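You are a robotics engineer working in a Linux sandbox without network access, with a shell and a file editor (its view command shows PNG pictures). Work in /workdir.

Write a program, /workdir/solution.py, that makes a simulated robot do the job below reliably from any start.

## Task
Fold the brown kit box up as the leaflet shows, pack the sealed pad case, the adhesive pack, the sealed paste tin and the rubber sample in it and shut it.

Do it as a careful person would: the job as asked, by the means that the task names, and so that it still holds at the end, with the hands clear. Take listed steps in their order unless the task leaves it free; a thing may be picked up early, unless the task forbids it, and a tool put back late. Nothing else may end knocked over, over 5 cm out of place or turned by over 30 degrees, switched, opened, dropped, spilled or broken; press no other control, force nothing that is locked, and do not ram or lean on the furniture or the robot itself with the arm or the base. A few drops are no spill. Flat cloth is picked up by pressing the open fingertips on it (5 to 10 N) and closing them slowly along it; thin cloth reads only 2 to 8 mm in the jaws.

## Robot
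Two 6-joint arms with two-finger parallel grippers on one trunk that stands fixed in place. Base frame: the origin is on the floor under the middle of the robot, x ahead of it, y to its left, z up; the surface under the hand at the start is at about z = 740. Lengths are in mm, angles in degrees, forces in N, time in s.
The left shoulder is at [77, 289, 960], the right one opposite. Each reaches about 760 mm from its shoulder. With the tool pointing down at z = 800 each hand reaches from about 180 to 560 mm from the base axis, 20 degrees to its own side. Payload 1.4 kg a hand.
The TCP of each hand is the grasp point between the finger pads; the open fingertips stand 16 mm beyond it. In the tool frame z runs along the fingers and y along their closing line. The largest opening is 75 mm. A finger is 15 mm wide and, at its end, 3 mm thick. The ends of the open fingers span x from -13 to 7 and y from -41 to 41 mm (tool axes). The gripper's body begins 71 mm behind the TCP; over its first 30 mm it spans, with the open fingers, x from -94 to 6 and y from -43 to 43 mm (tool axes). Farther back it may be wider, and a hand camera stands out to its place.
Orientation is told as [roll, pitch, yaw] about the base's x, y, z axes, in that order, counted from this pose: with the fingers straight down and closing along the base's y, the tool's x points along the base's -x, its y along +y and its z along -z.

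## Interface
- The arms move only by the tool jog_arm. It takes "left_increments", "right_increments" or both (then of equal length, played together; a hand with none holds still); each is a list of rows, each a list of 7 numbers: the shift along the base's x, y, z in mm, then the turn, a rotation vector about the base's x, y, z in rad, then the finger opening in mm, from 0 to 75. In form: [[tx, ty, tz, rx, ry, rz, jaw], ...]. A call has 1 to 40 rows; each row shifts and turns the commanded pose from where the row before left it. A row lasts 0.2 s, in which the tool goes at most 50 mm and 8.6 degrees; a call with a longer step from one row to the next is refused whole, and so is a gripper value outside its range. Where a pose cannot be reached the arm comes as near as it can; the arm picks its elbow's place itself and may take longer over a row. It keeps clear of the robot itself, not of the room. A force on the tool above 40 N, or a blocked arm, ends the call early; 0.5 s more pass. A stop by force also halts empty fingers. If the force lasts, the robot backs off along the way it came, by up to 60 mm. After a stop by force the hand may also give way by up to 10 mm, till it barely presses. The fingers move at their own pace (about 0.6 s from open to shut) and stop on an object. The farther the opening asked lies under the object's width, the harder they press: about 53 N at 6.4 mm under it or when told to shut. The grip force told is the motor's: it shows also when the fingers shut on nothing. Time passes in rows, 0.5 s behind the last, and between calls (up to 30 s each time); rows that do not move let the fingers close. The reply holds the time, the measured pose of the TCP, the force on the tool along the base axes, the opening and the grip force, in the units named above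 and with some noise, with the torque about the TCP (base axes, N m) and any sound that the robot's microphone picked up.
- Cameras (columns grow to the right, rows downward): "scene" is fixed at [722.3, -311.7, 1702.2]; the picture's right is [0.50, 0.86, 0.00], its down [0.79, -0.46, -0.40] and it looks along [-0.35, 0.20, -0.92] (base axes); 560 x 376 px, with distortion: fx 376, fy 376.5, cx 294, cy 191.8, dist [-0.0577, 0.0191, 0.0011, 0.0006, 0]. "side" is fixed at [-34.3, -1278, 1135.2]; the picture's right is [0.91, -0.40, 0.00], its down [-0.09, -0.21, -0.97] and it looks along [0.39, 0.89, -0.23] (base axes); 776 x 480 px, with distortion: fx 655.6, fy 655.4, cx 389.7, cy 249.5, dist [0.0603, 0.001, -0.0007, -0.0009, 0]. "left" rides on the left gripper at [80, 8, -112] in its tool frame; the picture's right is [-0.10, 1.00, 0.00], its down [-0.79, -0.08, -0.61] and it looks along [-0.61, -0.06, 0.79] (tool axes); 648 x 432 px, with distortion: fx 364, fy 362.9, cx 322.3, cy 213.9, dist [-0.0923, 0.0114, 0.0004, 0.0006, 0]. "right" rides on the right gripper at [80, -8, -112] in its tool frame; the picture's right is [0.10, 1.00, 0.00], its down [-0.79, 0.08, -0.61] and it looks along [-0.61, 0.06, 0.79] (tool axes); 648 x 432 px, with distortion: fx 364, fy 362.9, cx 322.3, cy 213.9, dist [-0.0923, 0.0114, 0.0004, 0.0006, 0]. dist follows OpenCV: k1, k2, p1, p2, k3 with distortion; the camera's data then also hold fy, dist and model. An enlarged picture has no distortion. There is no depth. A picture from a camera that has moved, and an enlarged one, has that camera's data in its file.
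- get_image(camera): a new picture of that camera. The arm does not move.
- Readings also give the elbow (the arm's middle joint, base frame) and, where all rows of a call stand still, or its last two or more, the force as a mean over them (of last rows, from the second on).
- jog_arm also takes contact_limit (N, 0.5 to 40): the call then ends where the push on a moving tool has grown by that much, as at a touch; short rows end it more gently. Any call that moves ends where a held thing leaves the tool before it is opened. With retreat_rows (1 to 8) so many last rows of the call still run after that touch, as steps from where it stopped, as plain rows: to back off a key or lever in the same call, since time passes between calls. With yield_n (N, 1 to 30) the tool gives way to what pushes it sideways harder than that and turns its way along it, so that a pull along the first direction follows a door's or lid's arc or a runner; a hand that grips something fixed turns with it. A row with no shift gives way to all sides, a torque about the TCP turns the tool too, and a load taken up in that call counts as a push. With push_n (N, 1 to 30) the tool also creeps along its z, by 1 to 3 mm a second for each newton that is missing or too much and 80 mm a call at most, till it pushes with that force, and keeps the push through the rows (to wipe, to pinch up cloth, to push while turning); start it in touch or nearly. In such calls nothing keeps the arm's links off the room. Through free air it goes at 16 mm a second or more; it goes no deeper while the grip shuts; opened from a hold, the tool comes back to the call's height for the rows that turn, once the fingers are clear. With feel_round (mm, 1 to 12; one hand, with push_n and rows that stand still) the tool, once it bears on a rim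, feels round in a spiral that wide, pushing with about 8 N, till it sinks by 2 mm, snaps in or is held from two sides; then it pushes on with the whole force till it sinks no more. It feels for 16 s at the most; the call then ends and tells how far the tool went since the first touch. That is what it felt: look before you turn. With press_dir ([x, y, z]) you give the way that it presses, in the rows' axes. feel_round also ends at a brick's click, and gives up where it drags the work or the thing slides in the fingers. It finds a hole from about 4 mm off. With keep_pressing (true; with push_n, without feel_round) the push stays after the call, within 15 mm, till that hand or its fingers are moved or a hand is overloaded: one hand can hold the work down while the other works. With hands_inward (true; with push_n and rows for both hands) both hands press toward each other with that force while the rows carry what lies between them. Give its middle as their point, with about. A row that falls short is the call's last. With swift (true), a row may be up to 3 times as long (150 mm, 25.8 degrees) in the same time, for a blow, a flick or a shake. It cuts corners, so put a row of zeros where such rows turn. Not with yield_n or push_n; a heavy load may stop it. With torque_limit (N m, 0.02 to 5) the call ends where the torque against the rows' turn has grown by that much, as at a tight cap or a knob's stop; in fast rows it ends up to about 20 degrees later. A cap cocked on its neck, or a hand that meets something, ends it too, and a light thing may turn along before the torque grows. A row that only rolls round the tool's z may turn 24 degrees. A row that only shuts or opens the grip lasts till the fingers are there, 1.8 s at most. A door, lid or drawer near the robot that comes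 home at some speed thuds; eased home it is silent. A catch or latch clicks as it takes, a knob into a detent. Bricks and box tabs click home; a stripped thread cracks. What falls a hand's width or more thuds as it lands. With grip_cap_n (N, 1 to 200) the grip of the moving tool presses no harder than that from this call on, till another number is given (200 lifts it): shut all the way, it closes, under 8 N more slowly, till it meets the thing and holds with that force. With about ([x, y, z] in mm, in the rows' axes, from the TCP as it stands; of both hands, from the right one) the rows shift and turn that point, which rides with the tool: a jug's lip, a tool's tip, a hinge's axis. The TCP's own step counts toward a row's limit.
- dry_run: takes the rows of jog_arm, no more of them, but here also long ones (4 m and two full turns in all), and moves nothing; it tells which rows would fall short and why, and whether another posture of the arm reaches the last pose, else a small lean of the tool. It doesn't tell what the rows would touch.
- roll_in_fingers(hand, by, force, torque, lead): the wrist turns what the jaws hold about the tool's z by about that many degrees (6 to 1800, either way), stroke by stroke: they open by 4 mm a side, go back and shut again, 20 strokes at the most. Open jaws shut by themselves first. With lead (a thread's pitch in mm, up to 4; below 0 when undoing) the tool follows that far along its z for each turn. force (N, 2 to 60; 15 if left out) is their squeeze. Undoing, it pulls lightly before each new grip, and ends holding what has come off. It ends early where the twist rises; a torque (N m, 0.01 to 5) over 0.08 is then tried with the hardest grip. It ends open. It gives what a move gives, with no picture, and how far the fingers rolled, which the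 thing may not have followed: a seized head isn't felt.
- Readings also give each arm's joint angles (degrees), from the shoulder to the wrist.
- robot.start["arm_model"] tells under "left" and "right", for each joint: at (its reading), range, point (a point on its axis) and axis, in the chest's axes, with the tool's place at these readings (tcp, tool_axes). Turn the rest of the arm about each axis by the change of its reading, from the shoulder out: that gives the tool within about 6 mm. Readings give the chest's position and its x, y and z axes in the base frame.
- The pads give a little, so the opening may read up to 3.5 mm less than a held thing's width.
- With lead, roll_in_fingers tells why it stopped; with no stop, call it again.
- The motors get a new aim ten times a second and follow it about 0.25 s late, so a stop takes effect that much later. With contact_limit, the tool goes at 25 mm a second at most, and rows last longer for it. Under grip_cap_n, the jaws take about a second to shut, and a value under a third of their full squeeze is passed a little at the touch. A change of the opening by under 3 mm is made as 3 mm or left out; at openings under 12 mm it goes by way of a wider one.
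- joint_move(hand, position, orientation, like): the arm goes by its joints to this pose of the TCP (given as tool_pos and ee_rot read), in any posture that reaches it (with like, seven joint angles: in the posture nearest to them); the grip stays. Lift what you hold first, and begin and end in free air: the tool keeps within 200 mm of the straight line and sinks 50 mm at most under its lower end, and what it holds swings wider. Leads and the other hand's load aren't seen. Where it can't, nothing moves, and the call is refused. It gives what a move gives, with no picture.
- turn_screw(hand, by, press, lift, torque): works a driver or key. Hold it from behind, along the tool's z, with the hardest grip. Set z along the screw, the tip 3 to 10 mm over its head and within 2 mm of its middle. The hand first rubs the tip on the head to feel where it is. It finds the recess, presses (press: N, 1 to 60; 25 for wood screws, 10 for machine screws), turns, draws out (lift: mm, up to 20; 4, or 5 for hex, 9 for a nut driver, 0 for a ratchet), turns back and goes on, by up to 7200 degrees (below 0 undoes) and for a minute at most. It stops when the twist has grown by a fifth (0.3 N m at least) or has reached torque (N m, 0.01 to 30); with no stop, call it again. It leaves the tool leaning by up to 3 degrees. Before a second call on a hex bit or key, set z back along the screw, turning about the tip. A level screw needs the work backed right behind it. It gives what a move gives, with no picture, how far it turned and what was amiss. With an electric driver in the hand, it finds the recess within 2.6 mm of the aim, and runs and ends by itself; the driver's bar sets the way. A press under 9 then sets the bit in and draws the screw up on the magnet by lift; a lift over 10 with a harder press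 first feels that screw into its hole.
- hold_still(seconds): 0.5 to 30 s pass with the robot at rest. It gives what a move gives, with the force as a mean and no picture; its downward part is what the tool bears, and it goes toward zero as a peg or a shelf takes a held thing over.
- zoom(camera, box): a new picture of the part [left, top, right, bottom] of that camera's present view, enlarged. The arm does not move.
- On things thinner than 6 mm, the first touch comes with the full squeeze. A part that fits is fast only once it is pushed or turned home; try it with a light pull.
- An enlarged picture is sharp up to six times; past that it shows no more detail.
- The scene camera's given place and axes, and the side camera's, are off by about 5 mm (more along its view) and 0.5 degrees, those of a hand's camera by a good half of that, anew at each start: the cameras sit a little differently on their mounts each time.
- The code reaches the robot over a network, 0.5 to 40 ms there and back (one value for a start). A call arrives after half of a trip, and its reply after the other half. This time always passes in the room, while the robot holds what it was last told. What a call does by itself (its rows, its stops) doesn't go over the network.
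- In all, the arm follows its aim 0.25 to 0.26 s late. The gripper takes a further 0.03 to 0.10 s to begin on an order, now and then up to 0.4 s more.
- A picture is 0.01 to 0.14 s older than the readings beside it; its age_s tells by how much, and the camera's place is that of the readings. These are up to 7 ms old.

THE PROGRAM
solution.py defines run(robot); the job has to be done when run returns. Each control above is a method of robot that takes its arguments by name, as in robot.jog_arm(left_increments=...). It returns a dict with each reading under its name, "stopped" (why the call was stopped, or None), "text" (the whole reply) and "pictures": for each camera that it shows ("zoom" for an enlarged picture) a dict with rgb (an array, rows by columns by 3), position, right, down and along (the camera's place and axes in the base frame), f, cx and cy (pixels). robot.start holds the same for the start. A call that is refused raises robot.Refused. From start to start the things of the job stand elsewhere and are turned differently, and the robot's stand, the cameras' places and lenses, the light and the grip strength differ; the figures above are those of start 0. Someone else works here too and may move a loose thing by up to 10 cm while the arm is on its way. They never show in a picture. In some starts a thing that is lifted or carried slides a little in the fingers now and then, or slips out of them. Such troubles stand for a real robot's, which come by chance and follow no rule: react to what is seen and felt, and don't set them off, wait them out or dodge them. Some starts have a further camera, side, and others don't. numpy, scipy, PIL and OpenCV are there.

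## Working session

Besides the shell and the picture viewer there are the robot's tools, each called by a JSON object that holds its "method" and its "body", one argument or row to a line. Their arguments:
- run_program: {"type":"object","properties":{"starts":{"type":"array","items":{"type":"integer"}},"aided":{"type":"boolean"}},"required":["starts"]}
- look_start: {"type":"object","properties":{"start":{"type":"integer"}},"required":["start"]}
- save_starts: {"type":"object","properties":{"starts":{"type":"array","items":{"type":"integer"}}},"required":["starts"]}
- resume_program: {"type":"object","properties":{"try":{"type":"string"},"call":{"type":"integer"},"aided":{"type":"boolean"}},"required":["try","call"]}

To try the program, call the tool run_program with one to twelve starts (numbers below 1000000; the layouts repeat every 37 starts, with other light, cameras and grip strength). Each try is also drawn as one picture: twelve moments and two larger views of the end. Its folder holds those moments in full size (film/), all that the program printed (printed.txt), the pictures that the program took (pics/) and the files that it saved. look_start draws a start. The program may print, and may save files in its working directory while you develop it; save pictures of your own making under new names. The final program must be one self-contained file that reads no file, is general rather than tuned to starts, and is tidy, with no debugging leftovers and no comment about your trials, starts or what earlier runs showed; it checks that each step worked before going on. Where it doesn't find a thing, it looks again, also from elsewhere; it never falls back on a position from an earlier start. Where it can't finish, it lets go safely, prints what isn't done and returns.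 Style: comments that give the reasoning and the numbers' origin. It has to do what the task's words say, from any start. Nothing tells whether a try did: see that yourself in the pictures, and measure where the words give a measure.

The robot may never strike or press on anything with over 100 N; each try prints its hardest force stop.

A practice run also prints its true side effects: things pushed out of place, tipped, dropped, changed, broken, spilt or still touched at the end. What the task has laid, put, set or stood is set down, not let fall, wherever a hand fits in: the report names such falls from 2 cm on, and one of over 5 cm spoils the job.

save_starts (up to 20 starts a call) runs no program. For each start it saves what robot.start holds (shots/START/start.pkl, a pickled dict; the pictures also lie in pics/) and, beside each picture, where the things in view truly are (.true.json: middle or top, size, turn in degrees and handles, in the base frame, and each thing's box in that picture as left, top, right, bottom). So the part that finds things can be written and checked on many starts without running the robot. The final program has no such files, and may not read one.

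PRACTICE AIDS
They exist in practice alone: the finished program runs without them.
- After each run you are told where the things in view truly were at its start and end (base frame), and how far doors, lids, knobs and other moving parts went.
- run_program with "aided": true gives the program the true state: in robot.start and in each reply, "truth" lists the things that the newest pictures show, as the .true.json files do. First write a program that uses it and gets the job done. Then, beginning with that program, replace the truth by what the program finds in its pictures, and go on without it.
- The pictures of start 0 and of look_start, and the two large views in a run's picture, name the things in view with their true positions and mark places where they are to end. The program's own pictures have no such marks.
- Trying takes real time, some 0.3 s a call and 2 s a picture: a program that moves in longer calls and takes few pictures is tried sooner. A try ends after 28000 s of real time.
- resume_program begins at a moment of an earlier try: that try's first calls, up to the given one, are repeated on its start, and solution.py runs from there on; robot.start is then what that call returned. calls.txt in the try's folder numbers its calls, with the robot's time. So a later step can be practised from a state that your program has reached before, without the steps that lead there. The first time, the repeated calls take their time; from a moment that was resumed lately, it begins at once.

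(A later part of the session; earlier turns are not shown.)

```bash
cd /workdir; ls; wc -l src/*.py
```

```text
b2.sh
b3.sh
build.sh
dev
old
pics
runs
shots
solution.py
src
start0
   173 src/1_kin.py
   100 src/2_box.py
   174 src/3_plan.py
   279 src/4a_see.py
    95 src/4b_things.py
   262 src/5_ctl.py
    81 src/6_job.py
   348 src/7_pinch.py
   113 src/8_ears.py
   242 src/9_front.py
   212 src/9b_lid.py
   250 src/9c_pack.py
    42 src/9z_run.py
  2371 total
run067: LATCHED (stays 90/69/111 with no hands) with deep wedge r=17, 16N push -> hand drops to z~4, then jaws to 11
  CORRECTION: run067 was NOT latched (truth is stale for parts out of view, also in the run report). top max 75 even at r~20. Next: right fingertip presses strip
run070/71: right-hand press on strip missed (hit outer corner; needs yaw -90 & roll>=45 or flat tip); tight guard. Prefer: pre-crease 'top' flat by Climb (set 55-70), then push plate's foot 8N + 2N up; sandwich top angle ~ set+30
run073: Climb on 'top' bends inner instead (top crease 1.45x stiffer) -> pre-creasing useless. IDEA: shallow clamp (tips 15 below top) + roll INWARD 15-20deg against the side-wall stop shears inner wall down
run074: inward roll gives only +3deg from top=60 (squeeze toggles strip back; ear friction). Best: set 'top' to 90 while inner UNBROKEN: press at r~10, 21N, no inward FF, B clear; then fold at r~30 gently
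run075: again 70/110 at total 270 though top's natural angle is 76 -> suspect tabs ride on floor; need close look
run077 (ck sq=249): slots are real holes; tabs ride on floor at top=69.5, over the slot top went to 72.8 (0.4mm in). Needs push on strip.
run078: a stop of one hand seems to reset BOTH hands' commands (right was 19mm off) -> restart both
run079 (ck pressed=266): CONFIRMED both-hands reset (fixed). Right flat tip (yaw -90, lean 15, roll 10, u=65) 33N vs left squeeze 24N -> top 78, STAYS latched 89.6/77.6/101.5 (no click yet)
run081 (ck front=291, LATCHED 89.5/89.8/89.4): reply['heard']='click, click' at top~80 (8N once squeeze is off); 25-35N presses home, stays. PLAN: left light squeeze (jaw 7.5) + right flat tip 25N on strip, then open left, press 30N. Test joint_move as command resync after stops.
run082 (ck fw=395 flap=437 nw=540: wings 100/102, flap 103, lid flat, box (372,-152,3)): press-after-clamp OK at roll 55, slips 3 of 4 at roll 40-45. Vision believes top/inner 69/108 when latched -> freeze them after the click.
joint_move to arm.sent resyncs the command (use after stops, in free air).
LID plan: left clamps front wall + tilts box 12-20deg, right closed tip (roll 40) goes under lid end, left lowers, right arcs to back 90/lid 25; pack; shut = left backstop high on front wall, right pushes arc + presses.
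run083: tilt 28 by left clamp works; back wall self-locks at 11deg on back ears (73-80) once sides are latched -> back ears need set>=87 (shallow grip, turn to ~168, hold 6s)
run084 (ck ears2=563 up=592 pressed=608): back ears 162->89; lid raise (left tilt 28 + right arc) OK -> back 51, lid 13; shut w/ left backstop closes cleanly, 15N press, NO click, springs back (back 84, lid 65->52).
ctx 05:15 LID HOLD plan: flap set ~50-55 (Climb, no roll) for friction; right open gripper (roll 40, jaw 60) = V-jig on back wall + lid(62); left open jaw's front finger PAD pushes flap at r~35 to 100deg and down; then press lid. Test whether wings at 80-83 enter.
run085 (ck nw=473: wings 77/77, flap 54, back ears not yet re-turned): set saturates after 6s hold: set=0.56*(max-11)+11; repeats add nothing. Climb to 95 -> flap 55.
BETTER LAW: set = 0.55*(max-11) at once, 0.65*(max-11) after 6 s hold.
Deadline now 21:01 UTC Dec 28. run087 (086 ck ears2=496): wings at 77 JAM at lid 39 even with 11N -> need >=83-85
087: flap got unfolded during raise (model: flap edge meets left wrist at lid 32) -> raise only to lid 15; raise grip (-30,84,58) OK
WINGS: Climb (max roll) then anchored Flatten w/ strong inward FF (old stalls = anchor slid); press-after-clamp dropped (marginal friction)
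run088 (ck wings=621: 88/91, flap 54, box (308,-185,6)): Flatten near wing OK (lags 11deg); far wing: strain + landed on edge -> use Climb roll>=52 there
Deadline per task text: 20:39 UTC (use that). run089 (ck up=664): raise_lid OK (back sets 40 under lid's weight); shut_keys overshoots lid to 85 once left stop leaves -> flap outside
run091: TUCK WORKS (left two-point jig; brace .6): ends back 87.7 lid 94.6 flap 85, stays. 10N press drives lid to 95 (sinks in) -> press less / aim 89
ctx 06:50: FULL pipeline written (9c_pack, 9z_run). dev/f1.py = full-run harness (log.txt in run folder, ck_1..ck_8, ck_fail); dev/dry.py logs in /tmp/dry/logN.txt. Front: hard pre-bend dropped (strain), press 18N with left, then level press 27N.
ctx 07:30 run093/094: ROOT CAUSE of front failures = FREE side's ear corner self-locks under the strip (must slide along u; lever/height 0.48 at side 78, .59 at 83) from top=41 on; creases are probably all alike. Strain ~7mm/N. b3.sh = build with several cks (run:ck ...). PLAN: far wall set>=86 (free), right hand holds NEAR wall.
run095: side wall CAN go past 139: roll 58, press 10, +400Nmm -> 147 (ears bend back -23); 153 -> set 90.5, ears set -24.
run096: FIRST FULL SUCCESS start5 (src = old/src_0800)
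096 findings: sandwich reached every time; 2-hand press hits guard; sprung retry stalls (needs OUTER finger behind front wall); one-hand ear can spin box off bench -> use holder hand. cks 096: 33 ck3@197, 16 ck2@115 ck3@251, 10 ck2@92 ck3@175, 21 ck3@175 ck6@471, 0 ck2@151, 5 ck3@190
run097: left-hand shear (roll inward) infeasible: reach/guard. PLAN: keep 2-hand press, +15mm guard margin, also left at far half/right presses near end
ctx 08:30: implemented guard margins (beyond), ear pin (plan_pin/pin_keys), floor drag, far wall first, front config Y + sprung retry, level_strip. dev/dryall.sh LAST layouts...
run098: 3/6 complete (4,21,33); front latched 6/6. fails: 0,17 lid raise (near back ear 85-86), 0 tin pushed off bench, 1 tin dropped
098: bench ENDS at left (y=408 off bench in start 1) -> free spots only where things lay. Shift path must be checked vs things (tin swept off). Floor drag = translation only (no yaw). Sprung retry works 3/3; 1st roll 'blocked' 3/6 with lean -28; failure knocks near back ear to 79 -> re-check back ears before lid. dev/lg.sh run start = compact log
```

```bash
cd /workdir; cat src/1_kin.py src/2_box.py src/3_plan.py
```

```text
"""Folds the kit box, packs the four things in it and shuts it.

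Lengths are in mm, angles in degrees, forces in N, moments in N mm.
"""
from collections import namedtuple
from contextlib import suppress
from copy import deepcopy
from itertools import product

import cv2
import numpy as np
from scipy.optimize import least_squares
from scipy.spatial.transform import Rotation

HANDS = ('left', 'right')
SIDE = {'left': 1, 'right': -1}
OTHER = {'left': 'right', 'right': 'left'}
TABLE = 740.
EX, EY, UP = np.eye(3)


class Trouble(Exception):
    """A step that cannot be done or did not work."""


# ---------------------------------------------------------------- geometry

def sin(a):
    return np.sin(np.radians(a))


def cos(a):
    return np.cos(np.radians(a))


def atan(y, x):
    return np.degrees(np.arctan2(y, x))


def wrap(a):
    return (a + 180) % 360 - 180


def dot(a, b):
    return np.einsum('...i,...i->...', a, b)


def norm(v):
    return np.sqrt(dot(v, v))


def cross(a, b):
    return a[..., [1, 2, 0]] * b[..., [2, 0, 1]] - a[..., [2, 0, 1]] * b[..., [1, 2, 0]]


def turn(vector):
    """Rotation matrix of a rotation vector given in degrees."""
    return Rotation.from_rotvec(vector, degrees=True).as_matrix()


def turn_of(R):
    return Rotation.from_matrix(R).as_rotvec(degrees=True)


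DOWN = np.diag([-1., 1., -1.])    # tool axes at roll = pitch = yaw = 0


def tool(yaw, tilt=0., toward=0.):
    """Tool axes with the fingers leaning by `tilt` so that they point toward that azimuth."""
    return turn(tilt * np.array([sin(toward), -cos(toward), 0])) @ turn(yaw * UP) @ DOWN


# ---------------------------------------------------------------- the arms
# Link sizes follow from robot.start["arm_model"]. All poses below are those of the point
# between the fingertips, 16 mm beyond the TCP.

TIP = np.array([0, 0, 16.])
WRIST = np.array([-44, 0, -182.4])
UPPER, FORE, LINK, CRANK = 264., 252.2, 74., 13.77
Q_LOW = np.array([-148, -88, CRANK + 4, -88, -88, -118])
Q_HIGH = np.array([148, 118, 175, 88, 88, 118])


def shoulder(hand):
    return np.array([60, 300. * SIDE[hand], 960])


def ik(hand, p, R):
    """Joint angles for poses, and how much reach is left."""
    w = p + R @ WRIST - shoulder(hand)
    az = atan(w[..., 1], w[..., 0])
    e = np.stack([cos(az), sin(az), 0 * az], -1)
    z = R[..., 2]
    pitch = atan(dot(z, e), z[..., 2]) % 360
    r, h = dot(w, e) - 20 - LINK * sin(pitch), w[..., 2] - LINK * cos(pitch)
    bend = np.degrees(np.arccos(np.clip((r * r + h * h - UPPER ** 2 - FORE ** 2) / (2 * UPPER * FORE), -1, 1)))
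    j2 = atan(r, h) - atan(FORE * sin(bend), UPPER + FORE * cos(bend))
    j5 = np.degrees(np.arcsin(np.clip(dot(z, cross(UP, e)), -1, 1)))
    x0 = e * cos(pitch)[..., None] - UP * sin(pitch)[..., None]
    j6 = atan(dot(R[..., 0], cross(z, x0)), dot(R[..., 0], x0))
    q = np.stack([-SIDE[hand] * az, j2, bend + CRANK, pitch - j2 - bend - CRANK, j5, j6], -1)
    return q, UPPER + FORE - np.hypot(r, h)


def fk(hand, q):
    """Pose for joint angles, with a point on each joint's axis and that axis."""
    j1, j2, j3, j4, j5, j6 = np.moveaxis(np.asarray(q)[..., None], -2, 0)
    e = cos(j1) * EX - SIDE[hand] * sin(j1) * EY
    n = cross(UP, e)

    def along(a):
        return e * sin(a) + UP * cos(a)

    base = shoulder(hand) + 0 * e
    elbow = base + 20 * e + UPPER * along(j2)
    fourth = elbow + FORE * along(j2 + j3 - CRANK)
    wrist = fourth + LINK * along(j2 + j3 + j4)
    z = along(j2 + j3 + j4) * cos(j5) + n * sin(j5)
    x0 = along(j2 + j3 + j4 + 90)
    x = x0 * cos(j6) + cross(z, x0) * sin(j6)
    R = np.stack([x, cross(z, x), z], -1)
    points = np.stack([base, base + 20 * e, elbow, fourth, wrist, wrist], -2)
    axes = np.stack([0 * e - SIDE[hand] * UP, n, n, n, -x0, z], -2)
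    return wrist - R @ WRIST, R, points, axes


# The joints are springs with dry friction and some play (N m/rad and degrees, from comparing
# commands, readings and pictures).
STIFF = np.array([80, 80, 80, 10, 10, 10.])
DRAG_UP = np.array([.28, 1.3, .6, .7, .72, .58])
DRAG_DOWN = np.array([.3, 1.2, 1.2, .72, .72, .72])
LASH = np.array([.17, .09, .04, .07, .1, .12])
SAG = np.array([0, .04, .07, .1, .1, 0])        # degrees per N m of gravity
DROOP = np.array([0, 0, 0, .1, .1, .4])         # play that gravity takes up
MASS = np.array([0, 1.2, 1., .45, .4, .65])

# What differs from start to start, with its spread: the joints' zeros (6), the camera's place and
# turn on its mount (3 + 3), the arm's place and turn on the trunk (3 + 3).
CAL_SPREAD = np.r_[.6, .6, .6, 3.5, 3.5, 3.5, 3, 3, 3, .3, .3, .3, 14, 8, 8, .7, 1, .3]


def sag(hand, q):
    """How far gravity bends the links past the motors' readings."""
    p, R, P, A = fk(hand, q)
    centres = np.concatenate([P[..., :1, :], (P[..., 1:4, :] + P[..., 2:5, :]) / 2,
                              (P[..., 4, :] + 20 * R[..., 2])[..., None, :], (p + R @ [-40, 0, -96])[..., None, :]], -2)
    outboard = np.triu(np.ones((6, 6))) * MASS
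    lever = outboard @ centres - outboard.sum(1)[:, None] * P
    torque = 9.81e-3 * (lever[..., 0] * A[..., 1] - lever[..., 1] * A[..., 0])
    return SAG * torque + DROOP * np.tanh(torque / .05)


def play(lag):
    return -LASH * np.clip(lag / [.25, 1, .6, .6, .6, .5], -1, 1)


def true_pose(hand, q, cal):
    p, R = fk(hand, q + cal[:6])[:2]
    foot, B = shoulder(hand) - 40 * UP, turn(cal[15:])
    return foot + (p - foot) @ B.T + cal[12:15], B @ R


def link_angles(hand, p, R, cal):
    foot, B = shoulder(hand) - 40 * UP, turn(cal[15:])
    q, slack = ik(hand, foot + (p - cal[12:15] - foot) @ B, B.T @ R)
    return q - cal[:6], slack


def give(hand, q, wrench):
    """How far past q the joints must be aimed for the tip to exert this force and moment."""
    p, _, P, A = fk(hand, q)
    moment = cross(p[..., None, :] - P, wrench[..., None, :3]) + wrench[..., None, 3:]
    return np.degrees(dot(A, moment) / 1000 / STIFF)


# ---------------------------------------------------------------- the box
# Box frame: origin on the table under the floor's middle, u across the blank (away from the robot),
# v along it toward the front wall. The outline was measured in pictures of the flat blank.

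Panel = namedtuple('Panel', 'parent pivot axis outline')
CARD = 3.


def make_panels():
    def both(half):
        return half + [(-u, v) for u, v in half[::-1]]

    panels = {
        'floor': (None, (0, 0), (1, 0), both([(91.5, -86.5), (91.5, 86.5)])),
        'front': ('floor', (0, 86.5), (1, 0), both([(92.7, 86.5), (92.7, 139.5)])),
        'top': ('front', (0, 139.5), (1, 0), both([(88.9, 139.5), (88.5, 146.3)])),
        'inner': ('top', (0, 146.3), (1, 0),
                  both([(88.5, 146.3), (85.7, 196.7), (67.5, 196.7), (65.7, 199.5), (35, 199.5), (33.2, 196.7)])),
        'back': ('floor', (0, -86.5), (-1, 0), both([(91.7, -139.8), (91.7, -86.5)])),
        'lid': ('back', (0, -139.8), (-1, 0), both([(88, -302.8), (88, -139.8)])),
        'flap': ('lid', (0, -302.8), (-1, 0), both([(70.6, -347.8), (82.2, -302.8)])),
    }
    wall = [(91.5, -83.5), (144.3, -83.5), (144.3, 83.5), (91.5, 83.5)]
    ear = [(94.8, 83.3), (142.5, 83.3), (142.5, 122.7), (132.4, 142.7), (94.8, 142.7)]
    wing = [(88, -296.3), (131.8, -279), (131.8, -195.5), (123.5, -178), (114.3, -163.5), (105, -154),
            (96, -147.5), (88, -146.5)]
    for name, s in (('near', -1), ('far', 1)):
        def mirrored(outline, t=1):
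            return [(s * u, t * v) for u, v in outline][::s * t]

        panels[name] = ('floor', (s * 91.5, 0), (0, -s), mirrored(wall))
        panels[name + ' front ear'] = (name, (s * 118.6, 83.3), (1, 0), mirrored(ear))
        panels[name + ' back ear'] = (name, (s * 118.6, -83.3), (-1, 0), mirrored(ear, -1))
        panels[name + ' wing'] = ('lid', (s * 87, -237), (0, -s), mirrored(wing))
    return {name: Panel(parent, np.array([*pivot, CARD / 2]), np.array([*axis, 0.]), np.array(outline, float))
            for name, (parent, pivot, axis, outline) in panels.items()}


PANELS = make_panels()
HINGES = list(PANELS)[1:]
SLOTS = [np.array([(s * 32, 77.4), (s * 32, 82), (s * 68.7, 82), (s * 68.7, 77.4)][::s]) for s in (1, -1)]


def half_planes(outline):
    hull = cv2.convexHull(outline.astype(np.float32))[:, 0].astype(float)
    edge = np.roll(hull, -1, 0) - hull
    normal = np.c_[edge[:, 1], -edge[:, 0]] / norm(edge)[:, None]
    return normal, dot(normal, hull)


BOUNDS = {name: half_planes(panel.outline) for name, panel in PANELS.items()}


class Box:
    """Where the box is (x, y, yaw), how far each crease is folded, and how far it is tipped over its front edge."""

    def __init__(self, pose, angles=None, tilt=0.):
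        self.pose, self.tilt = np.array(pose, float), tilt
        self.angles = dict.fromkeys(HINGES, 0.) | (angles or {})
        level = turn(self.pose[2] * UP)
        self.axes = level @ turn(-tilt * EX) if tilt else level
        self.origin = np.array([*self.pose[:2], TABLE]) + 88 * (level - self.axes)[:, 1]

    def point(self, *uvz):
        return self.origin + self.axes @ uvz

    def local(self, points):
        return (points - self.origin) @ self.axes

    def folded(self, angles):
        return Box(self.pose, self.angles | angles, self.tilt)

    def frames(self):
        """For each panel the turn and shift that take its points from the flat blank to the base frame."""
        frames = {'floor': (self.axes, self.origin)}
        for name in HINGES:
            parent, pivot, axis, _ = PANELS[name]
            Rp, tp = frames[parent]
            R = Rp @ turn(np.asarray(self.angles[name], float)[..., None] * axis)
            frames[name] = R, tp + Rp @ pivot - R @ pivot
        return frames

    def crease(self, name):
        """Middle of a crease, and its axis."""
        parent, pivot, axis, _ = PANELS[name]
        R, t = self.frames()[parent]
        return t + R @ pivot, R @ axis

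    def distances(self, points):
        """For each panel, how far the points (poses x points x 3) are from it, at least."""
        out = {}
        for name, (R, t) in self.frames().items():
            flat = (points - t[..., None, :]) @ R
            normal, offset = BOUNDS[name]
            beside = (flat[..., :2] @ normal.T - offset).max(-1)
            above = np.abs(flat[..., 2] - CARD / 2) - CARD / 2
            out[name] = np.hypot(np.maximum(beside, 0), np.maximum(above, 0))
        return out


# ---------------------------------------------------------------- room for the arms

# A key pose of a hand: tip, tool axes, finger opening, and the force and moment that it exerts.
# `folds` names the creases that this move changes, with their angles at this key.
Key = namedtuple('Key', 'p R jaw wrench folds', defaults=(np.zeros(6), {}))


def wrench_at(force, lever=np.zeros(3)):
    return np.r_[force, cross(lever, force)]


def finger_balls():
    """A finger is a flat wedge: straight on the camera's side, sloping at 45 degrees on the other."""
    balls = []
    for depth in (1.3, 6, 11, 16, 22, 28, 35, 43, 52, 64):
        r = np.interp(depth, [0, 28, 52, 64], [2.5, 7.5, 18, 24]) / 2
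        back = np.interp(depth, [0, 28, 52, 64], [-7, -33, -57, -88]) + 1.4 * r
        balls += [(x, r, -depth, r) for x in np.linspace(back, 6 - r, int((6 - r - back) / max(1.6 * r, 7)) + 2)]
    return np.array(balls)


FINGER = finger_balls()
FINGERS = 2 * len(FINGER)
PALM = np.array([(x, y, -91, 14) for x in (-6, -31, -56, -81) for y in (-31, 0, 31)]
                + [(-44, 0, z, 30) for z in (-121, -151, -182, -196)]
                + [(82, 0, -131, 22), (50, 0, -134, 10), (20, 0, -134, 10)])
RADII = np.r_[FINGER[:, 3], FINGER[:, 3], PALM[:, 3], 34, 34, 34, 36, 36, np.full(8, 36)]


def arm_balls(hand, q, jaw):
    """Centres of the balls that fill the fingers, the hand and the forearm; and the joints' points."""
    p, R, P, A = fk(hand, q)
    finger = FINGER[:, :3] + jaw[:, None, None] / 2 * EY
    own = np.concatenate([finger, finger * [1, -1, 1], np.broadcast_to(PALM[:, :3], (len(q), len(PALM), 3))], 1)
    links = [P[:, 4] - 30 * A[:, 4], P[:, 4] - 58 * A[:, 4], (P[:, 4] + P[:, 3]) / 2 - 45 * A[:, 4],
             P[:, 3] - 12 * A[:, 3], P[:, 3] + 12 * A[:, 3]]
    links += [P[:, 3] + (P[:, 2] - P[:, 3]) * t for t in np.linspace(.12, 1, 8)]
    return np.concatenate([p[:, None] + own @ np.swapaxes(R, 1, 2), np.stack(links, 1)], 1), P


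# The robot's own guard is coarser than that: it keeps the two wrists' joints 150 mm apart, and the
# arms 42 mm ahead of the platform under the trunk (both found with dry_run).
GUARD_RADII = np.r_[72, 72, np.full(6, 53), 50]


def guard_balls(balls, P):
    fore = [P[:, 3] + (P[:, 2] - P[:, 3]) * t for t in np.linspace(.2, 1, 6)]
    return np.stack([P[:, 4], P[:, 3], *fore, balls[:, FINGERS + 16]], 1)


def platform_gap(balls):
    out = np.stack([balls[..., 0] - 192, np.abs(balls[..., 1]) - 424, np.abs(balls[..., 2] - 825) - 45], -1)
    return norm(np.maximum(out, 0)) + np.minimum(out.max(-1), 0) - RADII


def beyond(gap, wanted):
    """The room past what is wanted. Less than that counts as a tight fit, down to -4 for no gap at all."""
    return max(gap - wanted, 4 * (gap / wanted - 1))


def between(keys, step, step_turn, step_force=np.inf):
    """The keys with poses put in between, as one Key of arrays. The first key is left out."""
    p, R, jaw, wrench = (np.array([key[i] for key in keys], float) for i in range(4))
    spin = turn_of(R[1:] @ np.swapaxes(R[:-1], 1, 2))
    counts = np.ceil(np.max([norm(np.diff(p, axis=0)) / step, norm(spin) / step_turn,
                             norm(np.diff(wrench[:, :3], axis=0)) / step_force], 0) + 1e-6).astype(int)
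    i = np.repeat(np.arange(len(counts)), counts)
    t = np.concatenate([np.arange(1, n + 1) / n for n in counts])

    def blend(values):
        return (values[i].T * (1 - t) + values[i + 1].T * t).T

    names = {name for key in keys for name in key.folds}
    folds = {name: blend(np.array([key.folds.get(name, np.nan) for key in keys])) for name in names}
    return Key(blend(p), turn(spin[i] * t[:, None]) @ R[i], blend(jaw), blend(wrench), folds)


# The x of the bench's front edge and of the leaflet's foot, and the y beyond which the tube rack stands.
Bench = namedtuple('Bench', 'edge back right')


class Room:
    """What is known of the bench, and how well a move fits in it."""

    def __init__(self, arms):
        self.arms = arms
        self.box = self.bench = None
        self.things = {}
        self.why = {}

    def parked(self, hand):
        return self.arms[hand].shape(PARK[hand])

    def outside(self):
        return [thing for thing in self.things.values() if np.abs(self.box.local(thing.middle)).max() > 85]

    def clutter_gap(self, balls):
        """The leaflet leans back from its foot; it is 330 mm tall and ends 580 mm to the left of the
        rack, which is 135 mm tall."""
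        x, y, z = np.moveaxis(balls - TABLE * UP, -1, 0)
        leaflet = np.max([(self.bench.back - x) * cos(12) + z * sin(12), z - 330, y - self.bench.right - 580], 0)
        rack = np.maximum(y - self.bench.right, z - 135)
        gap = np.minimum(leaflet, rack)
        for thing in self.things.values():
            gap = np.minimum(gap, thing.distance(balls))
        return gap - RADII

    def margin(self, hand, keys, touch=(), need=-np.inf, other=None, box=None):
        """The least room (mm; a joint's degree counts as 2) along the keys. The fingers may touch the
        panels named. The check stops as soon as the room is under `need`."""
        arm, path = self.arms[hand], between([keys[0], *keys], 15, 12)
        q, slack = link_angles(hand, path.p, path.R, arm.cal)
        aim = q + give(hand, q + arm.cal[:6], path.wrench)
        return self.margin_of_joints(hand, q, aim, path, touch, need, other, box, slack)

    def margin_of_joints(self, hand, q, aim, path, touch=(), need=-np.inf, other=None, box=None, slack=np.inf):
        arm, box = self.arms[hand], box or self.box
        both = np.concatenate([q, aim])
        why = self.why = {'reach': np.min(slack) - 4, 'joints': 2 * np.minimum(both - Q_LOW, Q_HIGH - both).min() - 5}
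        if min(why.values()) < need:
            return min(why.values())
        aimed, P = arm_balls(hand, aim, path.jaw)
        why['platform'] = beyond(platform_gap(aimed).min() + 2, 10)
        why['strain'] = 112 - norm(fk(hand, aim)[0] - fk(hand, q)[0]).max()    # more counts as a blocked arm
        balls = arm.placed(arm_balls(hand, q + arm.cal[:6], path.jaw)[0])
        height = balls[..., 2] - RADII - TABLE
        why['table'] = height[:, FINGERS:].min() - 6
        why['clutter'] = self.clutter_gap(balls).min()
        if min(why.values()) < need:
            return min(why.values())
        other_balls, other_guard = other or self.arms[OTHER[hand]].shape()
        apart = norm(guard_balls(aimed, P)[:, None, :, None] - other_guard[:, None]) - GUARD_RADII[:, None] - GUARD_RADII
        why['guard'] = beyond(apart.min(), 20)    # the aim also leads by the joints' friction
        near = norm(other_balls - balls.mean((0, 1))) < norm(balls - balls.mean((0, 1))).max() + 60
        if near.any():
            radii = np.broadcast_to(RADII, near.shape)[near]
            why['arm'] = (norm(balls[:, ::2, None] - other_balls[near]) - RADII[::2, None] - radii).min() - 10
        folds = {name: np.where(np.isnan(a), box.angles[name], a) for name, a in path.folds.items()}
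        for name, distance in box.folded(folds).distances(balls).items():
            gap = distance - RADII
            why[name] = gap[:, FINGERS:].min() - 4 if name in touch else min(gap[:, FINGERS:].min() - 4, 2 * gap.min() - 4)
        return min(why.values())

    def places(self):
        """(cost, pose) to which the box could be slid: well on the bench, clear of leaflet and rack, and as far
        to the left as the things there allow, or part of that way. At a cost it may nudge those things aside."""
        frames = Box([0, 0, 0], self.box.angles).frames()
        rims = np.concatenate([MARK_PLACE[MARK_PANEL == i] @ R.T + t for i, (R, t) in enumerate(frames.values())])
        things = np.concatenate([thing.rim() for thing in self.outside()] + [np.full((1, 3), 1e4)])
        for yaw in (0, -12, 10, -24):
            rim = rims @ turn(yaw * UP).T
            apart = (things[:, None] - rim[rim[:, 1] > 0]).reshape(-1, 3)
            nearest, farthest = max(self.bench.edge + 50 - 150 * min(sin(yaw), 0), 320), self.bench.back - 6 - rim[:, 0].max()
            for x in np.linspace(nearest, farthest, max(int(farthest - nearest) // 20 + 2, 0)):
                left = min(apart[np.abs(apart[:, 0] - x) < 10, 1].min(initial=np.inf) - 5, self.bench.right + 500)
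                right = self.bench.right - 10 - rim[:, 1].min()
                for y in {max(y, right) for y in (left + 30, *np.arange(left, right - 50, -50)) if left + 30 > right}:
                    pose = np.array([x, y, yaw])
                    yield norm((pose - self.box.pose) * [1, 1, 2]) / 50 + abs(yaw) / 6 + 5 * (y > left), pose


def best(options, margin_of, floor=-np.inf, enough=8.):
    """Of (cost, choice) the choice with most room less its cost, and that score, if it is over `floor`.
    Room beyond `enough` is no gain; the model is a little stout, so 4 mm less than none will do."""
    chosen, score = None, floor
    for cost, choice in sorted(options, key=lambda option: option[0]):
        if enough - cost <= score:
            break
        margin = margin_of(choice, max(min(score + cost, (score + cost) / 4), -4))
        if margin > -4 and min(margin, 4 * margin, enough) - cost > score:
            chosen, score = choice, min(margin, 4 * margin, enough) - cost
    return chosen, score
```

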